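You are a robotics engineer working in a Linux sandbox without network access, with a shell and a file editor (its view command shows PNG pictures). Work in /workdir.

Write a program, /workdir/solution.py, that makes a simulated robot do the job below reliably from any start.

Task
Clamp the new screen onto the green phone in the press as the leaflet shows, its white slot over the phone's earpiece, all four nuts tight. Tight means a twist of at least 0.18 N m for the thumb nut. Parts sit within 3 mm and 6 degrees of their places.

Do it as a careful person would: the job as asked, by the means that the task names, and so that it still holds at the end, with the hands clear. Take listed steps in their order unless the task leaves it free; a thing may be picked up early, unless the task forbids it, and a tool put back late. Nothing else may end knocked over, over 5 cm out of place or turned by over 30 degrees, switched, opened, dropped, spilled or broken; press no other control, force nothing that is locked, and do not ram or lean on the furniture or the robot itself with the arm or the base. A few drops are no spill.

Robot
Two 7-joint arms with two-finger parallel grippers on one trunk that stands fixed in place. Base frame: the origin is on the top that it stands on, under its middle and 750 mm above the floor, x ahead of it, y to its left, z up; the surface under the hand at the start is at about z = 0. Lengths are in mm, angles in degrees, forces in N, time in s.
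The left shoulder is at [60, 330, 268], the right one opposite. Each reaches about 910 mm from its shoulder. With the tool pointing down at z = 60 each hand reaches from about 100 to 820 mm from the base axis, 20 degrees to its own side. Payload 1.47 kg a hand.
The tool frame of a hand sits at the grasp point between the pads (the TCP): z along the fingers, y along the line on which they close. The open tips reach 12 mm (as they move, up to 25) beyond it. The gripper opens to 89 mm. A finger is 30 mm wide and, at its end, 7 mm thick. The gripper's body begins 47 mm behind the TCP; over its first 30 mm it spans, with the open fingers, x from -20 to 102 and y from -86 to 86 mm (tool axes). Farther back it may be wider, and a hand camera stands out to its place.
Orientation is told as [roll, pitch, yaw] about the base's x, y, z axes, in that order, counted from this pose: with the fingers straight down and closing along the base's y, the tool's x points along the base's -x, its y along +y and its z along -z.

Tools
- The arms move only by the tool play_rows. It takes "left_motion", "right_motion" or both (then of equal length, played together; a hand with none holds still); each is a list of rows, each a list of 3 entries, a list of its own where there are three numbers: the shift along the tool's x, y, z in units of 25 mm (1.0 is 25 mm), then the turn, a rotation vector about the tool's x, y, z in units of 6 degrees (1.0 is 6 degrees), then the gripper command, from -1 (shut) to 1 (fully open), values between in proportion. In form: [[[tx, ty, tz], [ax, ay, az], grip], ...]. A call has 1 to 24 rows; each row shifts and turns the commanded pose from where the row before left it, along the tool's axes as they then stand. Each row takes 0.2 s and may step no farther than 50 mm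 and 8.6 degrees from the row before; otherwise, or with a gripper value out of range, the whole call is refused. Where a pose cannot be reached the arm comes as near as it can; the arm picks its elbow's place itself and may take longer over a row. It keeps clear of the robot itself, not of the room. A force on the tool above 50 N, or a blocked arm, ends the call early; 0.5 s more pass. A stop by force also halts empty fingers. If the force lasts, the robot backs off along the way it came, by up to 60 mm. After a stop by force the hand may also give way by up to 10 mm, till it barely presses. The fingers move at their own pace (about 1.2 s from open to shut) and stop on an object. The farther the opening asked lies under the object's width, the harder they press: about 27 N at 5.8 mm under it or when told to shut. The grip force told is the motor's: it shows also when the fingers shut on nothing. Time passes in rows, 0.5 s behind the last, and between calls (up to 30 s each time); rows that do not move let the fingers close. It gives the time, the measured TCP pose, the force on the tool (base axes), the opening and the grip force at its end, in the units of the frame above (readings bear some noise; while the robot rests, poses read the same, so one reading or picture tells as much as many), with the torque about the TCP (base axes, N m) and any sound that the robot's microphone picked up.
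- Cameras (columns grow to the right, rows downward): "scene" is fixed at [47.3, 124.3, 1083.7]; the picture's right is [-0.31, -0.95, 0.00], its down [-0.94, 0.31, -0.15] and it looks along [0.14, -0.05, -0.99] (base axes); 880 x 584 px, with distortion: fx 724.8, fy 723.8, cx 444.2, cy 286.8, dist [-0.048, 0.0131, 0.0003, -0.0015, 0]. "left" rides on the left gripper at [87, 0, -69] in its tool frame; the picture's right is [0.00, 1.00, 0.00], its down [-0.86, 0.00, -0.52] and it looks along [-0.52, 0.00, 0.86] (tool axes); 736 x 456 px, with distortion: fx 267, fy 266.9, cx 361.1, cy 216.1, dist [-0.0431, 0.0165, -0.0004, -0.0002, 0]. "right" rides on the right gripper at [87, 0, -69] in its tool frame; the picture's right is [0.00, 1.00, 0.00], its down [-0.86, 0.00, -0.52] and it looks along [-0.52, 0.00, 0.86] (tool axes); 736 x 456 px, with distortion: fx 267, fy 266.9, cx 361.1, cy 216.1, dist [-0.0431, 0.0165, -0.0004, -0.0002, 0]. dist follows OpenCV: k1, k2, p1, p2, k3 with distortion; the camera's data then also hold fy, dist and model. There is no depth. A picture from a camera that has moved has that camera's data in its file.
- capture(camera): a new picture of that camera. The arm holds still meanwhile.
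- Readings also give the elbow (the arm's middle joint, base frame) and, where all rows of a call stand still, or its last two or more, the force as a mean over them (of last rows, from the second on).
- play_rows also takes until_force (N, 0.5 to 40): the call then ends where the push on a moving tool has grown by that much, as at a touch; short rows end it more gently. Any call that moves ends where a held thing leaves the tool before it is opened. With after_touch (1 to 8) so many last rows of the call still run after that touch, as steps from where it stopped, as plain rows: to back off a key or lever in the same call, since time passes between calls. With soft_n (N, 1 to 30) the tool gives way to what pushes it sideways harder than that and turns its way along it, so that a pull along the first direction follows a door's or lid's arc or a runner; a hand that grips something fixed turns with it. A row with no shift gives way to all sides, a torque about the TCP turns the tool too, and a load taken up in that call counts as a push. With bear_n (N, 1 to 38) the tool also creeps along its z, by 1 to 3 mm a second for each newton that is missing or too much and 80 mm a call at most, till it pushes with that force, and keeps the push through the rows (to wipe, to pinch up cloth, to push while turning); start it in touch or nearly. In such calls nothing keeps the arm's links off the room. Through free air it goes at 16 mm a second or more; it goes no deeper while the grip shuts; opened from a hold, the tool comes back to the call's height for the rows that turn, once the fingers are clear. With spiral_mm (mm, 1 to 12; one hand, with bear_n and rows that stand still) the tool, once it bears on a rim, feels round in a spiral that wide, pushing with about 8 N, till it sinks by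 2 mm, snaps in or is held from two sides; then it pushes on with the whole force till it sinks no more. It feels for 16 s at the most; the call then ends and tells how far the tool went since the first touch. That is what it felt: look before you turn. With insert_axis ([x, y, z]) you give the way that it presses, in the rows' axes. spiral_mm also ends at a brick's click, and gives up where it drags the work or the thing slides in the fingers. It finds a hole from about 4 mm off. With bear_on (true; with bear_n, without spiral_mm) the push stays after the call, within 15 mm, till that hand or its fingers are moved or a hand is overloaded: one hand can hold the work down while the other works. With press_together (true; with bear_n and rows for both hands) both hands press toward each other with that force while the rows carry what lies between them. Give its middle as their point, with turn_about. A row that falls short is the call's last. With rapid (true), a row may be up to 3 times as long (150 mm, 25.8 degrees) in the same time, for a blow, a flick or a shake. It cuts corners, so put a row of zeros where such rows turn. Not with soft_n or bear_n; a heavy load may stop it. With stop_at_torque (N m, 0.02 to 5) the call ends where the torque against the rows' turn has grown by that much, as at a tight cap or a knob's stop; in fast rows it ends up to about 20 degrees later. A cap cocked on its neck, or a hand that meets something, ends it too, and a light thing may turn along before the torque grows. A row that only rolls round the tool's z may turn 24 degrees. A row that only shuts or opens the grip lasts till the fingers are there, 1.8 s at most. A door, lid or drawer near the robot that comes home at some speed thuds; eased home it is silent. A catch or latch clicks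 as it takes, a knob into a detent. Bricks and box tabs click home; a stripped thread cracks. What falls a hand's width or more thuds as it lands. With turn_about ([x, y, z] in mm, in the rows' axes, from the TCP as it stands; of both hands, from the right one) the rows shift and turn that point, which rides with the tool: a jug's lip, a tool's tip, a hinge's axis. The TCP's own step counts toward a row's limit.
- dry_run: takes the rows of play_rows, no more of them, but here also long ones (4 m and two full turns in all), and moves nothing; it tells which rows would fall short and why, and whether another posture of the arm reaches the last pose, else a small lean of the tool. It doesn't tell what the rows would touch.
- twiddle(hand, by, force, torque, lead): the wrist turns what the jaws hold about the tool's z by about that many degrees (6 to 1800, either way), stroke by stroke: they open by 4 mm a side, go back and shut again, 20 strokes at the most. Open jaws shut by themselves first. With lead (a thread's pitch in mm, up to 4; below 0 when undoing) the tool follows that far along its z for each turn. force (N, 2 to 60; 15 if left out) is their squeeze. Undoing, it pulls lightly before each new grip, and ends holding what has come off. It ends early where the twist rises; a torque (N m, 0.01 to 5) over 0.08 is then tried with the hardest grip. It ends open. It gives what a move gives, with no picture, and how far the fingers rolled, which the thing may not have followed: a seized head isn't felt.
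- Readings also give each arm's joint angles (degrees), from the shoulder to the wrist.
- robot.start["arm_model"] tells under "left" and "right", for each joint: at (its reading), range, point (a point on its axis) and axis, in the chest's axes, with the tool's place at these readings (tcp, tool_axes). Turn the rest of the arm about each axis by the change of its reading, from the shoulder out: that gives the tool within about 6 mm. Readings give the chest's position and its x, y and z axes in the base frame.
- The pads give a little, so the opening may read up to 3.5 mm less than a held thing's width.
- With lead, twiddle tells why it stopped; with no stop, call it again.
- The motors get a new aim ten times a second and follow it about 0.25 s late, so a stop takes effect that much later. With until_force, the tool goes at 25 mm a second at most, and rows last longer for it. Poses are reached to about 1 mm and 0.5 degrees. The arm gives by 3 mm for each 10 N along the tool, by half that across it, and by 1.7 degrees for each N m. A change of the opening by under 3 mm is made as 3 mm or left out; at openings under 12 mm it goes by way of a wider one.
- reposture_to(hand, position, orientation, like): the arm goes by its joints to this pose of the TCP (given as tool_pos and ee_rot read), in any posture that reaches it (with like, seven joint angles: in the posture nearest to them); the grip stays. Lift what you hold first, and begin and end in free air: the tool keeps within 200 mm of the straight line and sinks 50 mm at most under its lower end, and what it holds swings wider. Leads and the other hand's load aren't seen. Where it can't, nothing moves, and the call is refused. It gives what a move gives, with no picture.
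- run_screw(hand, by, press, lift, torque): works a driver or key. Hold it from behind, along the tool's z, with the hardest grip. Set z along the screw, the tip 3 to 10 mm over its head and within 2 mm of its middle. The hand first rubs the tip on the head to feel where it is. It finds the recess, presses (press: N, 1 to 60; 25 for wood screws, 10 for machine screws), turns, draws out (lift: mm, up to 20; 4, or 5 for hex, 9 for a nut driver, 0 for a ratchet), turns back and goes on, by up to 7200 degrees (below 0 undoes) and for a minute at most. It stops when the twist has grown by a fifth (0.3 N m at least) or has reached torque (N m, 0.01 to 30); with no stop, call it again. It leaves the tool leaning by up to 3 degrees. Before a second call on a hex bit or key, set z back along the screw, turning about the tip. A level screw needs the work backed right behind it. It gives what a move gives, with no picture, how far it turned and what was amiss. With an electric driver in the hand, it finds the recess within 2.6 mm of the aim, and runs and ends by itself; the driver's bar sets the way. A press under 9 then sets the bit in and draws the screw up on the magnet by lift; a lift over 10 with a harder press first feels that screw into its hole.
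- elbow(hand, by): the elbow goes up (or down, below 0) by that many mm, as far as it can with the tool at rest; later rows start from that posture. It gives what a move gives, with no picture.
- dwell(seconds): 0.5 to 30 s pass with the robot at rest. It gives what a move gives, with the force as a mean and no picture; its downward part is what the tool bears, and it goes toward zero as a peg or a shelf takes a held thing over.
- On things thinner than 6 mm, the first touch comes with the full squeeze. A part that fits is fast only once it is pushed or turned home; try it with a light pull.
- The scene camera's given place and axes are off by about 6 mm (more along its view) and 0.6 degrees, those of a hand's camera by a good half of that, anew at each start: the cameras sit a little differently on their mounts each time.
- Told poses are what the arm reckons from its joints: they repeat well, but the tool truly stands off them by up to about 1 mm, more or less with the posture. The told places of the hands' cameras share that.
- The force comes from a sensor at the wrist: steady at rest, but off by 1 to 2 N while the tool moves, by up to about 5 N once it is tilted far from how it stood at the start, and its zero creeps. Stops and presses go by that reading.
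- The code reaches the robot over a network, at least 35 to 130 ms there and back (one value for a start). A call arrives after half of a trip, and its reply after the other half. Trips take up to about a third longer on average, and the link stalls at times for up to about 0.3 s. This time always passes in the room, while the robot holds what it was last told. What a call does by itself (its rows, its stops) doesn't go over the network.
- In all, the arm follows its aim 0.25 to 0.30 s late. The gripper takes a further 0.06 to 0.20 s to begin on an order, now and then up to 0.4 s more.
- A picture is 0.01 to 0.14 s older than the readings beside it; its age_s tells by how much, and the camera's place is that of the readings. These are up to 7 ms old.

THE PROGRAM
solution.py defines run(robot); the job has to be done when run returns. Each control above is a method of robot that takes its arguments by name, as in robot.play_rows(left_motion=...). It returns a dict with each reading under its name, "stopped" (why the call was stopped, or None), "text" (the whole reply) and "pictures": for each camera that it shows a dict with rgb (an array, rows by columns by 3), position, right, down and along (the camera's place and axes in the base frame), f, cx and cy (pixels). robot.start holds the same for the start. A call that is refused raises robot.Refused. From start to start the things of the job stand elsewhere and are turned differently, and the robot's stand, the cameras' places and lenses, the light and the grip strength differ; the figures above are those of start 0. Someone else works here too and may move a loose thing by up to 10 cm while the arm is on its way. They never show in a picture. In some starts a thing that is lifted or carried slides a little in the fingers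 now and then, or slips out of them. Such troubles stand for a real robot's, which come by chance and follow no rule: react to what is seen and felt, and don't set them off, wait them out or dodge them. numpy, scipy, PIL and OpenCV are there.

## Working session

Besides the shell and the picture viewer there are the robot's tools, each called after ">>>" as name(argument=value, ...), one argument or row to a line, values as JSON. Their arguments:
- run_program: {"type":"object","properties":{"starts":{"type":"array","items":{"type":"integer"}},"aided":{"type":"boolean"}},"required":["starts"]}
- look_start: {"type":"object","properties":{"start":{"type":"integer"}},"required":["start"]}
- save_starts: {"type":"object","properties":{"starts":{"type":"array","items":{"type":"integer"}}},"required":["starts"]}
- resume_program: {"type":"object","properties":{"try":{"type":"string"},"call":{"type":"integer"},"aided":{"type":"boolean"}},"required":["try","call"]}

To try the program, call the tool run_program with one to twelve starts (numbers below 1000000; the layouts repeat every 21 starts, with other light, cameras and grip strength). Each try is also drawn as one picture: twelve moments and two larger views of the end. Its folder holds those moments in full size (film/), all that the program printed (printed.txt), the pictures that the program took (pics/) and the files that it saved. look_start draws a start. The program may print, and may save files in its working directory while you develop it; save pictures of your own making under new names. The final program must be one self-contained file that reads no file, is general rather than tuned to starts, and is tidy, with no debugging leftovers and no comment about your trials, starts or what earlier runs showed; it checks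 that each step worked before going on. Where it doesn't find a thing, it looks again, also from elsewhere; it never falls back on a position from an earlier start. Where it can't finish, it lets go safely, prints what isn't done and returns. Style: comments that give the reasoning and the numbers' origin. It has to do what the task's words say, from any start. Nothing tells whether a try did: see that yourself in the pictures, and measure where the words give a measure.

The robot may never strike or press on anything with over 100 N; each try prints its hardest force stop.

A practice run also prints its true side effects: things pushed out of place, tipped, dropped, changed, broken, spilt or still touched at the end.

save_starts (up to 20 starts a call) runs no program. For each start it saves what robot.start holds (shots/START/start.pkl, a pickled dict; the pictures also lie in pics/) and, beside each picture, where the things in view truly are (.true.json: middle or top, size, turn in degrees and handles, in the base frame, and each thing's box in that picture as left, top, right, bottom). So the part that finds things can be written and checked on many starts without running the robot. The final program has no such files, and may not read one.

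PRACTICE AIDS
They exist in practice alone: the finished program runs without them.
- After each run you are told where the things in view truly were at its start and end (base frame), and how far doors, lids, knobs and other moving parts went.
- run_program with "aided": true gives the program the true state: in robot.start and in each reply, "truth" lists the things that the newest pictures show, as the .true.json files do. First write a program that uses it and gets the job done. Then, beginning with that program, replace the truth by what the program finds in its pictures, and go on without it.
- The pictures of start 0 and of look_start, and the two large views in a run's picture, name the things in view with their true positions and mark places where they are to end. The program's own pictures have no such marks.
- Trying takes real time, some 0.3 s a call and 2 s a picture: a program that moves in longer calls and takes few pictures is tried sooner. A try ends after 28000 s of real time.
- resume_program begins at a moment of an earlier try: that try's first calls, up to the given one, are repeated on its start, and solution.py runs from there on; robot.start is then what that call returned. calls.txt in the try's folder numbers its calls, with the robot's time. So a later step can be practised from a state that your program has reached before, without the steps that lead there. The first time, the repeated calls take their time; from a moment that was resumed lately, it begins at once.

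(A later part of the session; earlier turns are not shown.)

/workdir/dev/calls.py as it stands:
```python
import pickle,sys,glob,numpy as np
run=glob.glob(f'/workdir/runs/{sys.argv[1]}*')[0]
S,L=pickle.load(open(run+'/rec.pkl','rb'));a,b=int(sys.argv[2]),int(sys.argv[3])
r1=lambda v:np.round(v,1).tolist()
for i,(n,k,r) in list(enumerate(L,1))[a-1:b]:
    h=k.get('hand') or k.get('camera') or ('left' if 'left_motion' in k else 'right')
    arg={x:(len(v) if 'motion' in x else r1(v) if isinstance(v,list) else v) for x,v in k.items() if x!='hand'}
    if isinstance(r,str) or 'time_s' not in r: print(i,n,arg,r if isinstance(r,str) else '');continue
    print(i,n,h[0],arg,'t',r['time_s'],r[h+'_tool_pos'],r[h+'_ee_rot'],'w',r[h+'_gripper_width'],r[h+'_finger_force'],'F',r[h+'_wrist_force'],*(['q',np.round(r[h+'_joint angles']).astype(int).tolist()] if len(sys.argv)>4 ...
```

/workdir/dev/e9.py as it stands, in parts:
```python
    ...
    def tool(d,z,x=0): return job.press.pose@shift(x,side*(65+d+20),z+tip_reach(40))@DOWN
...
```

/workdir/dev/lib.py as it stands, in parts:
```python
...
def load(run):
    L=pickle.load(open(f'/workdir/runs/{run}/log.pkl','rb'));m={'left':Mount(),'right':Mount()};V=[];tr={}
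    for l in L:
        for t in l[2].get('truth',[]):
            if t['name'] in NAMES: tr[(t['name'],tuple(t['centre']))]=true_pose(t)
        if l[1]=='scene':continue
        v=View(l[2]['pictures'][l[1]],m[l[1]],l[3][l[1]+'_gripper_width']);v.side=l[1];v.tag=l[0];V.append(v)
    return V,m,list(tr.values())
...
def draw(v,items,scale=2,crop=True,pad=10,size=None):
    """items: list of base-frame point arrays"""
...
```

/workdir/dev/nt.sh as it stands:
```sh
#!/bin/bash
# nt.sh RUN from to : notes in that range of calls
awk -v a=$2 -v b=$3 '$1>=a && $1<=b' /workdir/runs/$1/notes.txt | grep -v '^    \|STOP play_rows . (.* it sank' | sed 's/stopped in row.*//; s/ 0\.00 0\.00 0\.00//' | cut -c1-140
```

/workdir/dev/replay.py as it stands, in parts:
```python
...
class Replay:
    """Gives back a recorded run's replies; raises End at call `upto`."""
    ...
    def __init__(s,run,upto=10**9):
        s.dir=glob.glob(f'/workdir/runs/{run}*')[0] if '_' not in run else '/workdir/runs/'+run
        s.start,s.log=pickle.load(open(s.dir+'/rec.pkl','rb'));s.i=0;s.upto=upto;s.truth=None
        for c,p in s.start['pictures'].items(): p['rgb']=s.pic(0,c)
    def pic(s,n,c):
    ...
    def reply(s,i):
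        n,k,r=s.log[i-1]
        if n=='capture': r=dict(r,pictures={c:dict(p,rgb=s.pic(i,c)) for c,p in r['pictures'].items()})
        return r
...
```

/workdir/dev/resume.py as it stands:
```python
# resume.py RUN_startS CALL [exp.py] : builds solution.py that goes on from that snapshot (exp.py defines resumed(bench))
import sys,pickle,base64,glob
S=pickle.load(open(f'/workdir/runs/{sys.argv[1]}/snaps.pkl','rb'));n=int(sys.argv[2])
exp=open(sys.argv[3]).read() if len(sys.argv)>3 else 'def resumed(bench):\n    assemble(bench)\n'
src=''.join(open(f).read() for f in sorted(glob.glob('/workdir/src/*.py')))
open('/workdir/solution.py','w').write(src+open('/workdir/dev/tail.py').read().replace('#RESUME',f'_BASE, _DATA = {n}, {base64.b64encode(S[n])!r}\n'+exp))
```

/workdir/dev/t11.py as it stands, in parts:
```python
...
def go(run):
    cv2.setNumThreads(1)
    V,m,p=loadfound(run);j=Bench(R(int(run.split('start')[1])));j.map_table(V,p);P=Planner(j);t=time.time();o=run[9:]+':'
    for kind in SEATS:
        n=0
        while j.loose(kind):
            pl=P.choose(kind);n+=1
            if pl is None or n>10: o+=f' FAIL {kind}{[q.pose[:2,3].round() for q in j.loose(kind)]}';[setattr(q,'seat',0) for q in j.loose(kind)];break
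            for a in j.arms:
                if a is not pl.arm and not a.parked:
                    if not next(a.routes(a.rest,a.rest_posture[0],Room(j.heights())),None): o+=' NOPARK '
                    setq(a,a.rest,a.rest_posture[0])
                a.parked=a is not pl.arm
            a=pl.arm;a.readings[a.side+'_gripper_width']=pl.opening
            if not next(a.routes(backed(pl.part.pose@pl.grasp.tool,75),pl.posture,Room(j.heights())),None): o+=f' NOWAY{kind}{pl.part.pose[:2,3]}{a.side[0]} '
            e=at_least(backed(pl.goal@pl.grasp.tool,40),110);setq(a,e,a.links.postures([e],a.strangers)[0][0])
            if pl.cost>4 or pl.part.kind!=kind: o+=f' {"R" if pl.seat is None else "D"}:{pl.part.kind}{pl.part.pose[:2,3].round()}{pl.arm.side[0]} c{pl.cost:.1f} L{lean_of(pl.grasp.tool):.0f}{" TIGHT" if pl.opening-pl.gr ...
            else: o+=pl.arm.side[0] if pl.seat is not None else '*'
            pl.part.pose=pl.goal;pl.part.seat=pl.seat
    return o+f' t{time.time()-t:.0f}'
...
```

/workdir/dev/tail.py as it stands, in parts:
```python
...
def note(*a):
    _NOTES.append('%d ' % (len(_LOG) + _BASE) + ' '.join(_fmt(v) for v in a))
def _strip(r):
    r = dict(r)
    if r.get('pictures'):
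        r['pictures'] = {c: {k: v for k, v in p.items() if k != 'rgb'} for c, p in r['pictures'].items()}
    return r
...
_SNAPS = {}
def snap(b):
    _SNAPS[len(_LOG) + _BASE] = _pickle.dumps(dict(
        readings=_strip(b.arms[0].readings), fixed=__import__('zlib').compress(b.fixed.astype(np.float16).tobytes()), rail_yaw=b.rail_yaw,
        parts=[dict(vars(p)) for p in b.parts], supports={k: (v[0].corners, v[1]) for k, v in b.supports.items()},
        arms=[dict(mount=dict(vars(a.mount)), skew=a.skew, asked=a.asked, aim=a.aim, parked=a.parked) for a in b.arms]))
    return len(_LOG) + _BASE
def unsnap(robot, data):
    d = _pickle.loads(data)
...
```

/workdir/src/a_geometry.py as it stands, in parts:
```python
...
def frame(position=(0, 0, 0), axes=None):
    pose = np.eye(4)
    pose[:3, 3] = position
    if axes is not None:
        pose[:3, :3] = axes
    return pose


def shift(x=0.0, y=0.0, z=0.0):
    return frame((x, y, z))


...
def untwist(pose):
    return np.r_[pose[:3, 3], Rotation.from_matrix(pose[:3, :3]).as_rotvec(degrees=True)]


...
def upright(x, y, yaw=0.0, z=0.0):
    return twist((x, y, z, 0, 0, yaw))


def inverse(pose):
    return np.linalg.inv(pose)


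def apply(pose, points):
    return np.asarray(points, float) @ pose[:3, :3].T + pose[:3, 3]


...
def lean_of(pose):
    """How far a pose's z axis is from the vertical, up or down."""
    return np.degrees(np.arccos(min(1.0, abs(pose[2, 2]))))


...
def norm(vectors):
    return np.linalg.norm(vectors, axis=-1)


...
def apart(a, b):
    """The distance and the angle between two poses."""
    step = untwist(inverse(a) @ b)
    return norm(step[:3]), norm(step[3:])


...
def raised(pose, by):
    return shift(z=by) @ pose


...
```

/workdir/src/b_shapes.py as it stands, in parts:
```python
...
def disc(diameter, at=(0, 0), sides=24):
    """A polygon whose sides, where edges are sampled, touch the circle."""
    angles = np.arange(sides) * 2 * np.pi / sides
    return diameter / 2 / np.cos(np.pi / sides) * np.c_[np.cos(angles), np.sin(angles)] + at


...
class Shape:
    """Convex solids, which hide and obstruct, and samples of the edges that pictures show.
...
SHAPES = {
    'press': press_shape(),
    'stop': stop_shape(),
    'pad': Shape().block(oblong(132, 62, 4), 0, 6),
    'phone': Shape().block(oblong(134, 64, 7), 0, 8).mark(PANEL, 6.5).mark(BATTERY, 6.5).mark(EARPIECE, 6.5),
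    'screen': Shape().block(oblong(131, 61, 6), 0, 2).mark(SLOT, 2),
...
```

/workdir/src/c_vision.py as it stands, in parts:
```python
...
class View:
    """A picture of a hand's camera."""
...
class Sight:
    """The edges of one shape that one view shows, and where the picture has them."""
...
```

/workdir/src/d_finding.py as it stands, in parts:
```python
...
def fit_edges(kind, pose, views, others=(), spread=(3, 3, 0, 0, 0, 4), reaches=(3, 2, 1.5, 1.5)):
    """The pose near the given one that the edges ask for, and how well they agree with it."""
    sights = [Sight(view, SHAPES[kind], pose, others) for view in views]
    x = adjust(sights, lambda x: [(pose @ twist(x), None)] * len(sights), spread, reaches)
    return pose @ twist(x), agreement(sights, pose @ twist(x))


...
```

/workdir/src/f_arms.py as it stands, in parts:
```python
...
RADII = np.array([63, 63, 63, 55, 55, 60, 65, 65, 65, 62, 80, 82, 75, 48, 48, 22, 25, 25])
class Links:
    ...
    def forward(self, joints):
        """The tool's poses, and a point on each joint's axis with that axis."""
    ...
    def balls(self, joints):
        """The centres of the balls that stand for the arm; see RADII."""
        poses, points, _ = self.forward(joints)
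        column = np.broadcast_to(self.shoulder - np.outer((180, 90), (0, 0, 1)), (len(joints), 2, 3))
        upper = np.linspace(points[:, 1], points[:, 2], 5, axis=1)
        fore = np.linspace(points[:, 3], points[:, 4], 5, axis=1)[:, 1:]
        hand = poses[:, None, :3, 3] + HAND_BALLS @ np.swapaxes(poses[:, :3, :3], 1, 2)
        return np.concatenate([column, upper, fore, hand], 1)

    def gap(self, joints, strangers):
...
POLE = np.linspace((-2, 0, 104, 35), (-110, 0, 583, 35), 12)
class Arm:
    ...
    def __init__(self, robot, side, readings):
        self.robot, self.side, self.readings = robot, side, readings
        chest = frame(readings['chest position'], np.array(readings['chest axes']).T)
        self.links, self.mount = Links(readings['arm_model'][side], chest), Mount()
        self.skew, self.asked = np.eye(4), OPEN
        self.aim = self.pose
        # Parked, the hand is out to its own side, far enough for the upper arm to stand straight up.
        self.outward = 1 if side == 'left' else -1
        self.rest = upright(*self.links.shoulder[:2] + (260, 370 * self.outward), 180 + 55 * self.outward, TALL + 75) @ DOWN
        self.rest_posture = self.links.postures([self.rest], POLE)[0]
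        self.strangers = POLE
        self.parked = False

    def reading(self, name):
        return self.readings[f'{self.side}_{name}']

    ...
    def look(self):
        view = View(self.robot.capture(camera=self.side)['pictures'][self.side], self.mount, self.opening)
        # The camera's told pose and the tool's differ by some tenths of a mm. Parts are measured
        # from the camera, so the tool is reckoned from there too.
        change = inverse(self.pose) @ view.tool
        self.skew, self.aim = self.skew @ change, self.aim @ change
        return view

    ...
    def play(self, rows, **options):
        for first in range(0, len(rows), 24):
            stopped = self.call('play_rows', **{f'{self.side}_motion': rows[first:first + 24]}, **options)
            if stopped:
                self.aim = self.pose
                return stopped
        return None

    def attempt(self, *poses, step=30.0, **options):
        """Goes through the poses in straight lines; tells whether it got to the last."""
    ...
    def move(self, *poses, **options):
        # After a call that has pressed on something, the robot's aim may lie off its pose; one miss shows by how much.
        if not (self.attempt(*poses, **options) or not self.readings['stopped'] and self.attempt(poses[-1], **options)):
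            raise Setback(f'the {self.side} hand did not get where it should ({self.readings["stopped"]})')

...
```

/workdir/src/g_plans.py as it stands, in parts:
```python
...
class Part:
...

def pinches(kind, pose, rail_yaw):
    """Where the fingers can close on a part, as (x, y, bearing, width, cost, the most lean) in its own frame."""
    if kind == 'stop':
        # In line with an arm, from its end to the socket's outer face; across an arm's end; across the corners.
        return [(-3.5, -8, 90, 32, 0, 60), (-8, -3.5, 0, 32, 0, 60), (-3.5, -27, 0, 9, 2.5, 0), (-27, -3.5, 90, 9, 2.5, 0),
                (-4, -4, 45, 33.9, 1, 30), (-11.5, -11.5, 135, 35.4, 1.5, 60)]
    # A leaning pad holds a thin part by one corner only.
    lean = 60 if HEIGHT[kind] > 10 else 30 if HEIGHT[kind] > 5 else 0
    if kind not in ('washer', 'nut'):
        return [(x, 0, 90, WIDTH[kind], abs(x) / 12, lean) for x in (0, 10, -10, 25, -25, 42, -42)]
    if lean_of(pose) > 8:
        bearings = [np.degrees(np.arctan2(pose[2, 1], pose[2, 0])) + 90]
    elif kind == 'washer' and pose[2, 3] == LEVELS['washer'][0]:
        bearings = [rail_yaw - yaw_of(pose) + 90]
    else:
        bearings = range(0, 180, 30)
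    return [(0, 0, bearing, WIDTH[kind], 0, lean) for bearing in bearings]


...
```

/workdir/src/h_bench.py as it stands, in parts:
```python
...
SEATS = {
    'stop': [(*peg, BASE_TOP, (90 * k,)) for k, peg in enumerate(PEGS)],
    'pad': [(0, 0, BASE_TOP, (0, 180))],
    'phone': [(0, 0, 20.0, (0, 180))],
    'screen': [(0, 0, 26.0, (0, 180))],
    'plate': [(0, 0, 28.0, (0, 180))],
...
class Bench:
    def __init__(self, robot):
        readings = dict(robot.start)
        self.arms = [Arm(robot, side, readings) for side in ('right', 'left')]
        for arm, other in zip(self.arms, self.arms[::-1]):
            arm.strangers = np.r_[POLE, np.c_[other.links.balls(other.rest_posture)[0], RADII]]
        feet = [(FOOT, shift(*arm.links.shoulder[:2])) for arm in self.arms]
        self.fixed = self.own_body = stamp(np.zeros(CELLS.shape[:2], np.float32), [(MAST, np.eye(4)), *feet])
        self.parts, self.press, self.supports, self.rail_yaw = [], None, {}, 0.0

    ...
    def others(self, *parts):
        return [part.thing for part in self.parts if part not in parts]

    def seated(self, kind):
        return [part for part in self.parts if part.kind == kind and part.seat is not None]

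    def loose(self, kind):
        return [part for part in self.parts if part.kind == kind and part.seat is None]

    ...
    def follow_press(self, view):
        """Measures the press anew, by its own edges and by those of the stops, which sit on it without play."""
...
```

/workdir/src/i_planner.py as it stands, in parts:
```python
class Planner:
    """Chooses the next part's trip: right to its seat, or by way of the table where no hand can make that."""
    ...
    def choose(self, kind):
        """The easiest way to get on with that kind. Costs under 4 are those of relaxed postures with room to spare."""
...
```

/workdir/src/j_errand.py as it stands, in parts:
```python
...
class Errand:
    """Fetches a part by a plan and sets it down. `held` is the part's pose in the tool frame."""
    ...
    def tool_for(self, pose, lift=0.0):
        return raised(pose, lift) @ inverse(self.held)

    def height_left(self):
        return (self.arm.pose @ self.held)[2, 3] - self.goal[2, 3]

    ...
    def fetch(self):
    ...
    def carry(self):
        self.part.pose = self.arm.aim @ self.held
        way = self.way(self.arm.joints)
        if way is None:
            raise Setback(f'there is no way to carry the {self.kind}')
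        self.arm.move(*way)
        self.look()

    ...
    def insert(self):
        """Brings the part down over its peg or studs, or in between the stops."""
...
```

View /tmp/v.png

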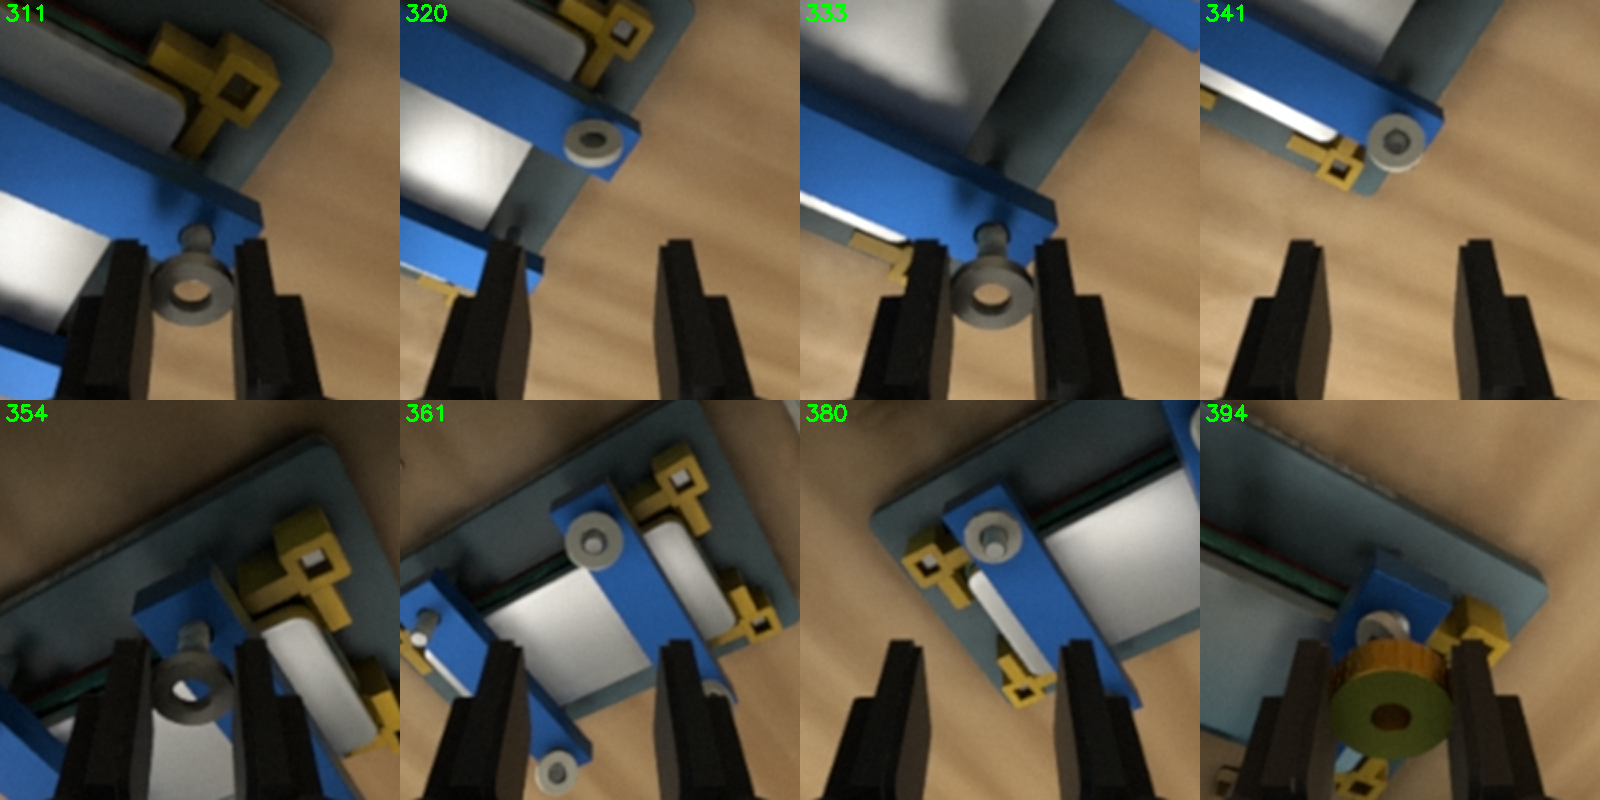

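```bash
cd /workdir; python3 - <<'E'
import pickle
for run in ('105','121','106'):
    S,L=pickle.load(open(f'runs/025_start{run}/rec.pkl','rb'))
    for i,(n,k,r) in enumerate(L,1):
        if n=='dry_run' and 'short' in r['text']: print(run,i,r['text'][:900],'\n')
E
python3 dev/calls.py 025_start121 96 116 q | cut -c1-250;  dev/nt.sh 025_start121 92 125 | grep PLAN; dev/nt.sh 025_start106 146 165;  dev/nt.sh 025_start121 222 236
```

```text
105 35 right hand would fall short: row 3, 4, 5, 6, 7, 8, 9, 10, 11, 12, 13 (row 3: the arm would meet the other arm; short by 12.0 mm and 8.0 degrees; another posture of the arm reaches the last pose) 

121 105 right hand would fall short: row 23 (row 23: the arm would meet the other arm; short by 7.0 mm and 5.0 degrees; another posture of the arm reaches the last pose) 

96 reposture_to r {'position': [402.1, -344.6, 340.4], 'orientation': [-3.6, -6.8, 147.3], 'like': [0.6, -23.3, -5.9, 120.7, 4.0, 86.7, 27.8]} t 166.6 [402.5, -344.3, 340.7] [-3.6, -6.7, 147.4] w 45.2 0.1 F [0.5, 0.0, 0.5] q [0, -23, -6, 120, 4, 87, 
97 reposture_to r {'position': [280.8, -69.6, 341.0], 'orientation': [0.1, -15.0, 169.5], 'like': [55.0, -20.2, -11.1, 117.9, 8.5, 90.6, 54.9]} t 168.5 [280.4, -69.8, 341.1] [0.2, -14.9, 169.5] w 45.2 0.1 F [0.3, -0.1, 0.2] q [52, -20, -9, 117, 9, 91
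98 reposture_to {'position': [171.7, 255.7, 111.0], 'orientation': [0.1, -15.0, 169.5], 'like': [72.6, 32.1, 2.3, 93.3, 16.4, 57.0, 75.9]} it found no way there; nothing moved
99 reposture_to {'position': [171.7, 255.7, 111.0], 'orientation': [0.1, -15.0, 169.5], 'like': [72.6, 32.1, 2.3, 93.4, 16.4, 57.0, 75.8]} it found no way there; nothing moved
100 reposture_to {'position': [171.7, 255.7, 171.0], 'orientation': [0.1, -15.0, 169.5], 'like': [72.7, 27.9, 1.9, 89.7, 15.6, 64.6, 77.9]} it found no way there; nothing moved
101 play_rows r {'right_motion': 1} t 170.6 [281.6, -70.4, 340.9] [0.1, -15.0, 169.4] w 45.2 0.1 F [0.4, -0.1, 0.3] q [52, -20, -9, 117, 9, 91, 54] 
102 reposture_to r {'position': [194.3, 251.5, 110.7], 'orientation': [0.0, -30.0, 169.5], 'like': [65.1, 36.2, 2.7, 88.6, 30.7, 65.4, 62.3]} t 172.7 [194.2, 251.0, 110.9] [0.0, -29.8, 169.7] w 45.2 0.1 F [0.4, -0.1, 0.3] q [64, 36, 3, 88, 30, 66, 62
103 play_rows r {'right_motion': 1} t 173.7 [194.4, 251.5, 96.0] [0.3, -30.1, 169.0] w 45.2 0.0 F [0.6, -0.2, 0.0] q [64, 38, 3, 89, 30, 64, 62] 
104 capture {'camera': 'right'} 
105 dry_run {'right_motion': 24} 
106 play_rows r {'right_motion': 1} t 176.3 [194.2, 251.5, 96.2] [0.3, -30.1, 169.0] w 48.0 0.0 F [0.8, -0.1, 0.0] q [64, 38, 3, 89, 30, 64, 62] 
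107 play_rows r {'right_motion': 1} t 177.4 [195.1, 251.6, 110.1] [0.3, -30.1, 169.0] w 48.0 0.1 F [0.5, -0.3, 0.3] q [64, 37, 3, 88, 30, 66, 63] 
108 reposture_to {'position': [167.8, 234.9, 110.0], 'orientation': [0.0, -14.9, 124.6], 'like': [74.9, 21.8, 1.7, 112.0, 17.5, 37.3, 118.7]} it found no way there; nothing moved
109 play_rows r {'right_motion': 2} t 179.5 [194.0, 251.9, 169.3] [0.3, -30.1, 169.0] w 48.0 0.1 F [0.7, -0.3, 0.5] q [64, 33, 4, 85, 29, 72, 66] 
110 reposture_to {'position': [167.8, 234.9, 110.0], 'orientation': [0.0, -14.9, 124.6], 'like': [74.9, 21.8, 1.7, 112.0, 17.5, 37.3, 118.7]} it found no way there; nothing moved
111 reposture_to {'position': [167.8, 234.9, 170.0], 'orientation': [0.0, -14.9, 124.6], 'like': [75.7, 16.5, 0.3, 109.1, 15.7, 45.5, 121.3]} it found no way there; nothing moved
112 reposture_to r {'position': [279.9, -69.6, 340.0], 'orientation': [0.3, -30.1, 169.0], 'like': [45.7, -11.6, -10.2, 111.9, 19.7, 100.6, 47.0]} t 182.3 [279.6, -69.8, 340.1] [-0.3, -29.8, 169.1] w 48.0 0.1 F [0.6, -0.1, 0.3] q [43, -12, -8, 112, 2
113 reposture_to r {'position': [257.0, -608.5, 340.1], 'orientation': [0.0, 0.1, 125.0], 'like': [-54.9, -26.8, -0.0, 124.1, -0.0, 82.8, 0.1]} t 185.3 [256.2, -608.7, 340.1] [0.0, 0.1, 125.0] w 48.0 0.1 F [0.2, 0.0, 0.1] q [-55, -27, 0, 124, 0, 83, 
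114 reposture_to r {'position': [321.5, -700.3, 340.1], 'orientation': [0.0, 0.1, 125.0], 'like': [-54.9, -5.2, -0.0, 104.3, 0.0, 80.9, 0.1]} t 186.8 [321.7, -700.1, 339.9] [0.0, 0.0, 125.1] w 48.0 0.0 F [0.5, -0.1, 0.3] q [-54, -5, 0, 104, 0, 81, 0]
115 play_rows l {'left_motion': 1} t 187.6 [318.7, 699.1, 339.7] [-0.2, 0.1, -124.9] w 45.2 0.1 F [0.4, -0.3, -0.4] q [-51, -6, -4, 105, -1, 81, 1] 
116 reposture_to l {'position': [369.8, 392.8, 221.8], 'orientation': [3.4, -14.7, -161.5], 'like': [-25.3, -17.5, 9.6, 133.8, 7.2, 78.3, 0.0]} t 189.9 [370.2, 393.7, 221.7] [3.3, -14.6, -161.3] w 45.2 0.1 F [0.4, -0.4, -0.3] q [-24, -18, 9, 134, 7, 
92 PLAN stop right [144 269 0.00] None 4.1 [74 39 3.3 96 17.7 47 75]
100 PLAN stop right [144 269 0.00] None 3.6 [68 43 4.4 92 33 55 60]
105 PLAN stop right [143 268 0.00] None 3.7 [75 33 3.5 110 19.3 28 117]
111 PLAN stop left [143 268 0.00] None 4.9 [3.1 -19.5 26 173 19.5 56 -0.33]
146 down [0.75 0.24 0.19 -0.10 -0.00 -0.30] [0.90 -0.60 -0.30] 
149 placed [-1.1 0.48 -0.71 -0.08 -0.40 -0.95] 0.95
149 SNAP 149
149 PLAN stop left [278 506 0.00] 0 3.7 [-39 -7.7 -1.6 166 -0.57 22 -29]
154 follow [-3.8 0.17 -0.43] 0.87
157 follow [0.80 -0.00 -0.35] 0.79
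159 grip 0.00 [-0.20 -0.20 0.30]
160 follow [0.30 -0.17 0.19] 0.73
160 SETBACK there is no way to carry the stop
161 LAY DOWN [278 506 0.00]
223 down [0.25 -0.65 4.2 -0.15 0.23 0.23] [-0.10 -0.30 -0.70] None
226 press [0.14 0.20 -0.62 0.00 0.00 0.03] -0.44 0.83
226 placed [0.63 -0.01 0.79 0.08 -0.02 0.04] 0.84
226 follow [0.45 0.04 0.02] 0.81
229 touch [0.35 -0.58 -0.37 0.11 -0.01 0.22] [-1.1 -0.20 3.5] None
230 rubbed [0.36 -0.58 -0.47 0.11 0.09 0.12] [0.60 -1.4 2.1] None
232 rubbed [0.65 -0.63 -0.47 0.11 0.09 0.12] [0.40 -1.6 2.5] None
235 press [-0.09 -0.28 0.49 0.00 0.00 0.05] 0.06 0.82
235 settled [-0.00 0.00 -0.00] 0.00
235 SNAP 235
235 PLAN plate left [490 573 0.00] 0 0.90 [-29 24 -0.02 123 -0.00 33 14.5]
```

```bash
cd /workdir/dev; cat > /tmp/a.py <<'E'
import sys;sys.path.insert(0,'/workdir/dev')
from replay import *
rows=[]
for run in ('105','121','106','116'):
    R=Replay('025_start'+run);b=Bench(R);A={a.side:a for a in b.arms};last=dict(R.start);seen=set()
    for i,(n,k,r) in enumerate(R.log,1):
        if n=='reposture_to':
            a=A[k['hand']];o=A['left' if a.side=='right' else 'right'];q=np.array([k['like']]);oq=np.array([last[o.side+'_joint angles']])
            B=a.links.balls(q)[0];O=o.links.balls(oq)[0];d=norm(B[4:,None]-O)-RADII[4:,None]-RADII
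            u,v=np.unravel_index(d.argmin(),d.shape);key=(run,tuple((q[0]/8).round()))
            if (d.min()<60 or isinstance(r,str)) and key not in seen: seen.add(key);print(run,i,a.side[0],'REF' if isinstance(r,str) else 'ok ',np.round(k['position']),round(k['orientation'][2]),'gap %.0f'%d.min(),u+4,v,'fore %.0f'%d[3:9].min(),'cam %.0f'%d[11].min())
        if not isinstance(r,str): last.update(r)
a=A['left'];print(a.links.balls(a.rest_posture)[0].round());print(a.links.forward(a.rest_posture)[1].round())
E
python3 /tmp/a.py; cat e8.py
```

```text
105 29 r REF [201. 220. 110.] -112 gap 30 14 1 fore 42 cam 91
105 31 r REF [201. 220. 170.] -112 gap 32 14 2 fore 43 cam 93
105 32 r ok  [207. 221. 110.] 158 gap 45 12 2 fore 45 cam 183
105 37 r ok  [207. 221. 110.] -22 gap 17 15 1 fore 46 cam 17
105 88 r ok  [ 84. 115. 111.] -57 gap 60 15 1 fore 76 cam 60
105 447 l REF [ 186. -214.  110.] 91 gap 34 13 1 fore 35 cam 46
105 450 l REF [ 186. -214.  170.] 91 gap 35 11 4 fore 35 cam 49
105 452 l REF [ 187. -213.  110.] -149 gap 35 12 2 fore 35 cam 173
105 454 l REF [ 187. -213.  170.] -149 gap 35 11 4 fore 35 cam 175
105 456 l REF [ 186. -214.  110.] 1 gap 35 12 2 fore 35 cam 38
105 458 l REF [ 186. -214.  170.] 1 gap 35 11 4 fore 35 cam 42
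105 460 l REF [ 187. -213.  110.] -119 gap 35 12 2 fore 35 cam 172
105 462 l REF [ 187. -213.  170.] -119 gap 35 11 4 fore 35 cam 174
105 464 l REF [ 187. -214.  110.] -179 gap 35 12 2 fore 35 cam 159
105 466 l REF [ 187. -214.  170.] -179 gap 35 11 4 fore 35 cam 161
105 468 l REF [ 187. -214.  110.] 151 gap 23 13 1 fore 35 cam 131
105 470 l REF [ 187. -214.  170.] 151 gap 25 13 2 fore 35 cam 133
105 472 l REF [ 186. -213.  110.] -29 gap 23 14 1 fore 35 cam 83
105 474 l REF [ 186. -213.  170.] -29 gap 25 14 2 fore 35 cam 86
105 476 l REF [ 187. -214.  110.] 121 gap 22 13 1 fore 35 cam 91
105 478 l REF [ 187. -214.  170.] 121 gap 24 13 2 fore 35 cam 93
105 480 l REF [ 186. -213.  110.] -59 gap 22 14 1 fore 35 cam 124
105 482 l REF [ 186. -213.  170.] -59 gap 24 14 2 fore 35 cam 126
105 484 l REF [ 186. -213.  110.] -89 gap 34 14 1 fore 35 cam 155
105 486 l REF [ 186. -213.  170.] -89 gap 35 11 4 fore 35 cam 157
105 526 l REF [ 186. -213.  170.] -89 gap 35 11 4 fore 35 cam 157
105 528 l REF [ 186. -214.  110.] 61 gap 9 15 1 fore 35 cam 9
105 530 l REF [ 186. -214.  170.] 61 gap 13 15 2 fore 35 cam 13
121 98 r REF [172. 256. 111.] 169 gap 30 14 1 fore 34 cam 146
121 100 r REF [172. 256. 171.] 169 gap 33 14 2 fore 44 cam 148
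121 108 r REF [168. 235. 110.] 125 gap 46 12 2 fore 46 cam 159
121 111 r REF [168. 235. 170.] 125 gap 50 13 2 fore 54 cam 161
121 419 r ok  [170. 190. 110.] -90 gap 36 15 1 fore 39 cam 36
106 325 r ok  [123. 185. 110.] -18 gap 51 13 1 fore 84 cam 54
116 73 r ok  [131. 141. 111.] 32 gap 52 13 1 fore 62 cam 151
116 133 r ok  [188. 243. 111.] -83 gap 33 14 1 fore 49 cam 40
116 242 l ok  [  82. -154.  110.] 15 gap 30 14 1 fore 36 cam 82
[[ 60. 330.  88.]
 [ 60. 330. 178.]
 [ 60. 330. 268.]
 [ 56. 325. 341.]
 [ 52. 319. 414.]
 [ 48. 314. 487.]
 [ 45. 308. 560.]
 [125. 423. 570.]
 [175. 494. 576.]
 [226. 566. 581.]
 [276. 638. 587.]
 [320. 700. 580.]
 [320. 700. 505.]
 [353. 676. 415.]
 [286. 724. 415.]
 [370. 771. 410.]
 [338. 687. 340.]
 [302. 713. 340.]]
[[[ 60. 330. 268.]
  [ 60. 330. 268.]
  [ 45. 308. 560.]
  [ 75. 351. 565.]
  [276. 638. 587.]
  [276. 638. 587.]
  [320. 700. 490.]]]

def run(robot):
    job=Job(robot);R,L=job.arms;room=Room(job.heights());out=[]
    for a in job.arms: a.move(at_least(a.aim,340))
    def go(a,g):
        q,s=a.links.postures([g],a.strangers)
        if s[0]==np.inf: raise Setback('no posture')
        a.travel(g,q[0],room)
    def dry(a,ps):
        try: return robot.dry_run(**{a.side+'_motion':a.rows(ps,1e3,1e3)})['text']
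        except robot.Refused as e: return 'REF '+str(e)
    def pose(r,b,z,lean,az,roll):
        # wrist leans toward bearing b+az
        return upright(60+r*np.cos(np.radians(b)),330+r*np.sin(np.radians(b)),b+az,z)@turn(y=lean)@turn(z=roll)@DOWN
    for a,other,b in ((L,R,0),(R,L,-40)):
        other.park(room)
        for lean,az in [(0,0)]+[(l,z) for l in (15,30,45,60,72) for z in (0,-45,-90)]:
            for roll in (0,90,180,270):
                if lean>40 and roll==180: continue
                try: go(a,pose(260,b if a is L else -70,360,lean,az if a is L else az+30,roll))
                except Setback as e: out.append(('skip',a.side,lean,az,roll,str(e)));continue
                rs=list(range(260,50,-10))
                ps=[pose(260,b,360,lean,az,roll)]+[pose(r,b,25,lean,az,roll) for r in rs]
                out.append(('line',a.side,lean,az,roll,ps,dry(a,ps),a.joints))
                for r in (80,100,120,140,160):
                    p=pose(r,b,25,lean,az,roll)
                    out.append(('one',a.side,lean,az,roll,r,p,dry(a,[ps[0],ps[1],p]),a.joints))
    import pickle;pickle.dump(out,open('out.pkl','wb'))
```

```bash
cd /workdir; python3 - <<'E'
p='dev/tail.py';s=open(p).read()
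s=s.replace("    _SNAPS[len(_LOG) + _BASE] = _pickle","    n = sum(not isinstance(l[2], str) for l in _LOG) + _BASE\n    _SNAPS[n] = _pickle").replace("    return len(_LOG) + _BASE\n","    return n\n")
s=s.replace("def _strip(r):","""def truth(arm, name):
    return [(t['centre'], t['yaw'], t.get('tilt'), t['foot_top_z']) for t in arm.readings.get('truth', []) if name in t['name']]
def _strip(r):""")
open(p,'w').write(s)
p='src/h_bench.py';s=open(p).read()
s=s.replace("""        for arm, other in zip(self.arms, self.arms[::-1]):
            arm.strangers = np.r_[POLE, np.c_[other.links.balls(other.rest_posture)[0], RADII]]
""","""        for arm, other in zip(self.arms, self.arms[::-1]):
            # From the other arm's shoulder and elbow, which bulge, the robot keeps some 35 mm more.
            arm.strangers = np.r_[POLE, np.c_[other.links.balls(other.rest_posture)[0], RADII + 35 * (np.arange(len(RADII)) > 2)]]
""")
open(p,'w').write(s)
E
grep -n 'SNAP\|PLAN' runs/025_start116/notes.txt | awk '{printf "%s %s %s | ", $1,$2,$3}' ; echo
cat > dev/e10.py <<'E'
def resumed(bench):
    planner=Planner(bench);e=Errand(planner,planner.choose('washer'));arm=e.arm
    e.fetch();e.carry();held0=e.held
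    def rel(): return untwist(inverse(e.goal)@arm.pose@e.held)[:3]
    def poke(off):
        g=bench.press.pose[:3,:3]@np.r_[off,0];g=shift(*g)@e.goal
        arm.move(e.tool_for(g,15.2))
        s=arm.attempt(e.tool_for(g,9.5),step=0.7,until_force=2)
        return e.height_left()<10.6
    for k in range(24):
        how='ABCD'[k%4];ang=np.radians(60*(k//4)+15);bias=1.1*np.array([np.cos(ang),np.sin(ang)])
        arm.move(e.tool_for(e.goal,19));v=arm.look();bench.follow_press(v)
        pose,ag=fit_edges('washer',v.tool@e.held,[v],(),(2,1,2,2,15,0),(6,4,3,2,1.5,1.5))
        note('X state',untwist(inverse(v.tool)@pose@inverse(held0)),lean_of(pose),ag,arm.opening)
        t=arm.readings['time_s'];ok=poke(bias);o=[ok,rel(),arm.reading('wrist_force')];n=0
        if not ok and how=='A':
            for off in np.r_[disc(1.6,sides=6)[[0,3,1,4,2,5]],disc(2.6,sides=6)]:
                n+=1
                if poke(bias+off): break
        elif not ok and how=='B':
            mid=arm.aim
            for r in (0.8,1.4):
                n+=1
                arm.play(arm.rows([mid@shift(*at) for at in (*disc(2*r,sides=18),(0,0),(0,0))],4,1),bear_n=2);arm.aim=frame(np.r_[mid[:2,3],arm.pose[2,3]],mid[:3,:3])
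                mid=arm.aim
                if e.height_left()<10.5:break
        elif not ok:
            arm.play(arm.rows([arm.aim]*2,1,1),bear_n=3 if how=='C' else 1.5,spiral_mm=1.5 if how=='C' else 2);arm.aim=arm.pose
        note('X',how,*o,'->',n,rel(),arm.reading('wrist_force'),arm.readings['time_s']-t,(arm.readings['stopped'] or '')[28:60])
        arm.attempt(raised(arm.pose,19-e.height_left()))
E
python3 dev/resume.py 025_start116 259 dev/e10.py
```

```text
2:23 SNAP 23 | 3:23 PLAN stop | 18:44 SNAP 44 | 19:44 PLAN stop | 33:65 SNAP 65 | 34:65 PLAN stop | 47:90 SNAP 90 | 48:90 PLAN stop | 62:110 SNAP 110 | 63:110 PLAN pad | 77:130 SNAP 130 | 78:130 PLAN phone | 87:147 SNAP 147 | 88:147 PLAN phone | 103:168 SNAP 168 | 104:168 PLAN screen | 123:195 SNAP 195 | 124:195 PLAN plate | 138:221 SNAP 221 | 139:221 PLAN bar | 153:240 SNAP 240 | 154:240 PLAN bar | 168:259 SNAP 259 | 169:259 PLAN washer | 184:279 SNAP 279 | 185:279 PLAN washer | 199:297 SNAP 297 | 200:297 PLAN washer | 214:315 SNAP 315 | 215:315 PLAN washer | 229:333 SNAP 333 | 230:333 PLAN nut | 246:354 SNAP 354 | 247:354 PLAN nut | 263:375 SNAP 375 | 264:375 PLAN nut | 281:403 SNAP 403 | 282:403 PLAN nut | 298:424 SNAP 424 | 
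```

>>> resume_program(
  try="025_start116",
  call=259,
  aided=true,
)

```text
start 116: the program ran to its end; ended at 662 s after 207 calls; force stops 0; side effects: sp washer1 is still touched; picture: runs/026_start116/film.png
truly, at the start (base frame, mm): press base middle [321.0, 64.0, 32.0], turned 14.0 degrees; corner stop middle [248.0, -67.0, 10.0], turned -123.0 degrees; corner stop middle [136.0, -9.0, 10.0], turned 113.0 degrees; corner stop middle [161.0, -69.0, 10.0], turned -117.0 degrees; corner stop middle [136.0, 143.0, 10.0], turned 122.0 degrees; silicone pad middle [465.0, -142.0, 3.0], turned -93.0 degrees; screenless phone middle [187.0, 267.0, 4.0], turned -83.0 degrees; new screen middle [354.0, 280.0, 13.0], turned -90.0 degrees; press plate middle [458.0, 409.0, 5.0], turned -81.0 degrees; clamp bar middle [83.0, -153.0, 6.0], turned 105.0 degrees; clamp bar middle [344.0, -141.0, 6.0], turned -81.0 degrees; thick washer middle [242.0, -197.0, 12.0], turned -90.0 degrees; thick washer middle [292.0, -197.0, 12.0], turned -90.0 degrees; thick washer middle [342.0, -197.0, 12.0], turned -90.0 degrees; thick washer middle [392.0, -197.0, 12.0], turned -90.0 degrees; thumb nut middle [151.0, 60.0, 8.0], turned 49.0 degrees
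truly, at the end (base frame, mm): press base middle [321.0, 64.0, 32.0], turned 14.0 degrees; corner stop middle [263.0, 16.0, 24.0], turned -166.0 degrees; corner stop middle [379.0, 112.0, 24.0], turned 14.0 degrees; corner stop middle [394.0, 49.0, 24.0], turned -77.0 degrees; corner stop middle [248.0, 80.0, 24.0], turned 106.0 degrees; silicone pad middle [320.0, 64.0, 17.0], turned 14.0 degrees; screenless phone middle [321.0, 64.0, 24.0], turned -166.0 degrees; press plate middle [321.0, 63.0, 33.0], turned -166.0 degrees; clamp bar middle [282.0, 54.0, 44.0], turned -166.0 degrees; clamp bar middle [360.0, 74.0, 44.0], turned 14.0 degrees; thick washer middle [242.0, -197.0, 12.0], turned -90.0 degrees; thick washer middle [293.0, 8.0, 72.0], turned -76.0 degrees; thick washer middle [342.0, -197.0, 12.0], turned -90.0 degrees; thick washer middle [392.0, -197.0, 12.0], turned -90.0 degrees; thumb nut middle [151.0, 60.0, 8.0], turned 49.0 degrees; thumb nut middle [341.0, -87.0, 8.0], turned 163.0 degrees
```

```bash
cd /workdir; ls runs | tail -2; grep -E ' X |Error|line ' runs/026*/notes.txt | cut -c1-170
```

```text
025_start121
026_start116
272 X state [-0.07 -0.25 0.12 -0.23 0.51 -0.00] 0.82 0.65 20
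298 X A False [0.29 0.42 13.1] [0.00 -0.40 0.50] -> 12 [2.4 -1.6 13.2] [0.00 -0.20 0.40] 35 : the force on the tool changed 
301 X state [2.4 -0.11 0.62 0.09 -5.9 -0.00] 5.9 0.81 20
305 X B False [0.00 0.09 12.0] [-0.10 -0.80 0.50] -> 2 [-0.75 0.21 9.4] [-3.7 -2.4 1.4] 12.5 
308 X state [2.2 -0.21 0.30 0.00 -5.0 -0.00] 5.3 0.70 20
311 X C False [1.2 0.72 12.8] [-0.30 -0.40 0.40] -> 0 [-0.49 0.07 1.4] [-0.10 0.10 1.3] 8.1 : it sank and bears again, or is
314 X state [2.6 -0.18 0.14 -0.09 -5.6 -0.00] 5.5 0.70 20
317 X D False [1.0 0.03 12.4] [-0.20 -0.10 0.80] -> 0 [-1.1 0.05 1.4] [0.20 -0.10 0.30] 10.8 : it sank and bears again, or is
320 X state [2.6 -0.31 0.27 -0.24 -5.8 -0.00] 5.7 0.70 20
330 X A False [0.37 1.1 12.5] [-0.60 -0.30 0.60] -> 4 [-0.91 0.30 9.7] [0.00 -0.40 0.20] 14.5 
333 X state [3.2 -0.32 0.45 -0.23 -7.6 -0.00] 7.6 0.60 20
337 X B False [0.04 0.67 11.8] [-0.30 -0.80 0.50] -> 2 [-0.81 0.23 8.1] [-2.0 -1.9 1.2] 12.3 
340 X state [3.7 -0.23 0.59 -0.09 -8.7 -0.00] 8.9 0.86 20
343 X C False [-0.17 0.61 11.8] [-0.40 -0.60 0.80] -> 0 [-1.5 0.42 1.1] [-0.30 -0.40 1.3] 8.6 : it sank and bears again, or is
346 X state [3.7 -0.21 0.48 -0.14 -8.5 -0.00] 8.7 0.81 20
349 X D False [0.04 0.50 12.1] [-0.50 -0.70 0.30] -> 0 [-1.1 -0.82 1.5] [0.20 -0.20 0.80] 8.9 : it sank and bears again, or is
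352 X state [3.8 -0.23 0.51 -0.19 -9.0 -0.01] 8.8 0.63 20
354 X A True [-1.2 0.61 9.6] [0.10 -0.30 0.60] -> 0 [-1.2 0.61 9.6] [0.10 -0.30 0.60] 3.1 
357 X state [4.0 -0.27 0.68 -0.29 -9.6 -0.01] 10.0 0.74 20
359 X B True [-0.86 0.45 10.2] [-0.20 -0.40 0.60] -> 0 [-0.86 0.45 10.2] [-0.20 -0.40 0.60] 3.3 
362 X state [4.1 -0.30 0.71 -0.31 -9.9 -0.01] 9.7 0.72 20
364 X C True [-0.79 0.40 10.3] [-0.30 -0.70 0.70] -> 0 [-0.79 0.40 10.3] [-0.30 -0.70 0.70] 3.4 
367 X state [4.1 -0.29 0.65 -0.28 -9.8 -0.01] 9.6 0.72 20
369 X D True [-0.87 0.39 10.0] [0.10 -0.70 0.60] -> 0 [-0.87 0.39 10.0] [0.10 -0.70 0.60] 3.2 
372 X state [3.9 -0.18 0.54 -0.16 -9.1 -0.01] 9.4 0.70 20
374 X A True [-1.2 -0.45 9.5] [0.20 -0.30 0.60] -> 0 [-1.2 -0.45 9.5] [0.20 -0.30 0.60] 3.1 
377 X state [3.9 -0.24 0.48 -0.20 -9.1 -0.01] 8.9 0.65 20
379 X B True [-0.88 -0.14 9.8] [0.10 -0.40 0.70] -> 0 [-0.88 -0.14 9.8] [0.10 -0.40 0.70] 3.4 
382 X state [3.8 -0.20 0.45 -0.14 -8.9 -0.01] 8.7 0.72 20
384 X C True [-0.97 -0.37 9.3] [-0.10 -0.50 0.30] -> 0 [-0.97 -0.37 9.3] [-0.10 -0.50 0.30] 3.1 
387 X state [3.8 -0.24 0.43 -0.23 -8.8 -0.01] 9.1 0.65 20
389 X D True [-0.72 -0.19 10.0] [-0.10 -0.40 0.50] -> 0 [-0.72 -0.19 10.0] [-0.10 -0.40 0.50] 3.3 
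392 X state [3.9 -0.26 0.57 -0.30 -9.3 -0.01] 9.1 0.72 20
398 X A False [0.13 -0.91 11.6] [-0.30 -0.30 0.70] -> 2 [-0.93 -0.82 9.8] [-0.20 -0.10 0.60] 9.0 
401 X state [4.2 -0.23 0.65 -0.13 -9.9 -0.01] 9.8 0.77 20
405 X B False [0.07 -0.61 11.9] [-0.10 -0.30 0.60] -> 2 [-0.69 -0.16 9.3] [-3.2 -0.20 0.30] 12.5 
408 X state [4.2 -0.33 0.58 -0.29 -9.9 -0.01] 10.1 0.70 20
411 X C False [-0.00 -0.51 11.6] [-0.60 -0.20 0.70] -> 0 [-0.87 -0.26 1.4] [-0.30 -0.10 1.3] 7.2 : it sank and bears again, or is
414 X state [3.8 -0.27 0.59 -0.28 -9.2 -0.01] 9.5 0.77 20
417 X D False [-0.23 -1.1 12.0] [-0.20 -0.30 0.60] -> 0 [-0.81 -0.80 1.6] [-0.10 -0.20 1.2] 7.8 : it sank and bears again, or is
420 X state [3.9 -0.25 0.57 -0.30 -9.3 -0.01] 9.2 0.72 20
446 X A False [0.57 -0.80 12.2] [-0.40 -0.40 0.80] -> 12 [1.7 -2.2 12.9] [0.00 -0.40 0.80] 38 : the force on the tool changed 
449 X state [4.4 -0.27 0.29 -0.17 -9.8 -0.01] 9.7 0.74 20
453 X B False [0.42 -0.50 11.9] [-0.30 -0.70 0.80] -> 2 [0.36 0.09 11.6] [-3.2 0.90 2.5] 12.4 
456 X state [4.6 -0.25 0.45 -0.12 -10.6 -0.01] 10.6 0.86 20
459 X C False [0.80 -0.53 11.7] [-0.40 -0.50 0.70] -> 0 [-1.1 -0.61 1.5] [-0.10 -0.20 1.5] 8.1 : it sank and bears again, or is
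462 X state [4.8 -0.21 0.53 -0.10 -11.1 -0.01] 11.2 0.79 20
465 X D False [0.84 -0.85 11.6] [-0.30 -0.30 0.80] -> 0 [-1.2 0.17 1.1] [-0.10 -0.30 1.6] 10.8 : it sank and bears again, or is
```

```bash
cd /workdir/dev; cat >> replay.py <<'E'
def bench_at(run,n):
    """the bench of that snapshot (n as in the SNAP note), and a function that gives the view of a call"""
    import zlib
    R=Replay(run);d=pickle.loads(pickle.load(open(R.dir+'/snaps.pkl','rb'))[n]);R.start={**d['readings'],**R.start} if 'arm_model' not in R.start else R.start
    b=Bench(R);b.fixed=np.frombuffer(zlib.decompress(d['fixed']),np.float16).astype(np.float32).reshape(b.fixed.shape);b.rail_yaw=d['rail_yaw']
    for v in d['parts']: b.parts.append(Part(v['kind'],v['pose']));vars(b.parts[-1]).update(v)
    b.press=b.loose('press')[0]
    for k,(cs,pose) in d['supports'].items(): b.supports[k]=(functools.reduce(Shape.solid,cs,Shape()),pose)
    b.arms[0].readings.update(d['readings'])
    for a,v in zip(b.arms,d['arms']): vars(a.mount).update(v.pop('mount'));vars(a).update(v)
    def view(i):
        c=R.log[i-1][1]['camera'];w=next(l[2][c+'_gripper_width'] for l in R.log[i-1::-1] if isinstance(l[2],dict) and 'time_s' in l[2])
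        return View(R.reply(i)['pictures'][c],b.arms[c=='left'].mount,w)
    return b,view,R
E
cat > /tmp/a.py <<'E'
import sys;sys.path.insert(0,'/workdir/dev')
from replay import *
ims=[]
for n in (320,341,361,380):
    b,view,R=bench_at('025_start105',n);v=view(n);w=min(b.seated('washer'),key=lambda p:apart(p.pose,v.tool)[0])
    seat=b.press.pose@upright(*SEATS['washer'][w.seat][:2],0,50)
    s=Sight(v,SHAPES['washer'],seat,b.others(w));ims.append(draw(v,[apply(seat,s.points)],8,size=400))
    print(n,len(s.points),[(z,round(fit_edges('washer',raised(seat,z),[v],[t for t in b.others(w) if t[0] is not SHAPES['press']],(.3,.3,.5,0,0,0),(2,1.5))[1],2)) for z in range(-2,16,2)])
cv2.imwrite('/tmp/v.png',np.hstack([cv2.resize(i,(400,400)) for i in ims])[...,::-1])
E
python3 /tmp/a.py
```

```text
320 48 [(-2, np.float64(0.55)), (0, np.float64(0.58)), (2, np.float64(0.34)), (4, np.float64(0.42)), (6, np.float64(0.19)), (8, np.float64(0.28)), (10, np.float64(0.32)), (12, np.float64(0.23)), (14, np.float64(0.23))]
341 48 [(-2, np.float64(0.31)), (0, np.float64(0.34)), (2, np.float64(0.6)), (4, np.float64(0.64)), (6, np.float64(0.66)), (8, np.float64(0.62)), (10, np.float64(0.51)), (12, np.float64(0.21)), (14, np.float64(0.38))]
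361 48 [(-2, np.float64(0.33)), (0, np.float64(0.3)), (2, np.float64(0.51)), (4, np.float64(0.6)), (6, np.float64(0.6)), (8, np.float64(0.68)), (10, np.float64(0.7)), (12, np.float64(0.26)), (14, np.float64(0.28))]
380 49 [(-2, np.float64(0.45)), (0, np.float64(0.69)), (2, np.float64(0.61)), (4, np.float64(0.5)), (6, np.float64(0.52)), (8, np.float64(0.26)), (10, np.float64(0.33)), (12, np.float64(0.31)), (14, np.float64(0.24))]
```

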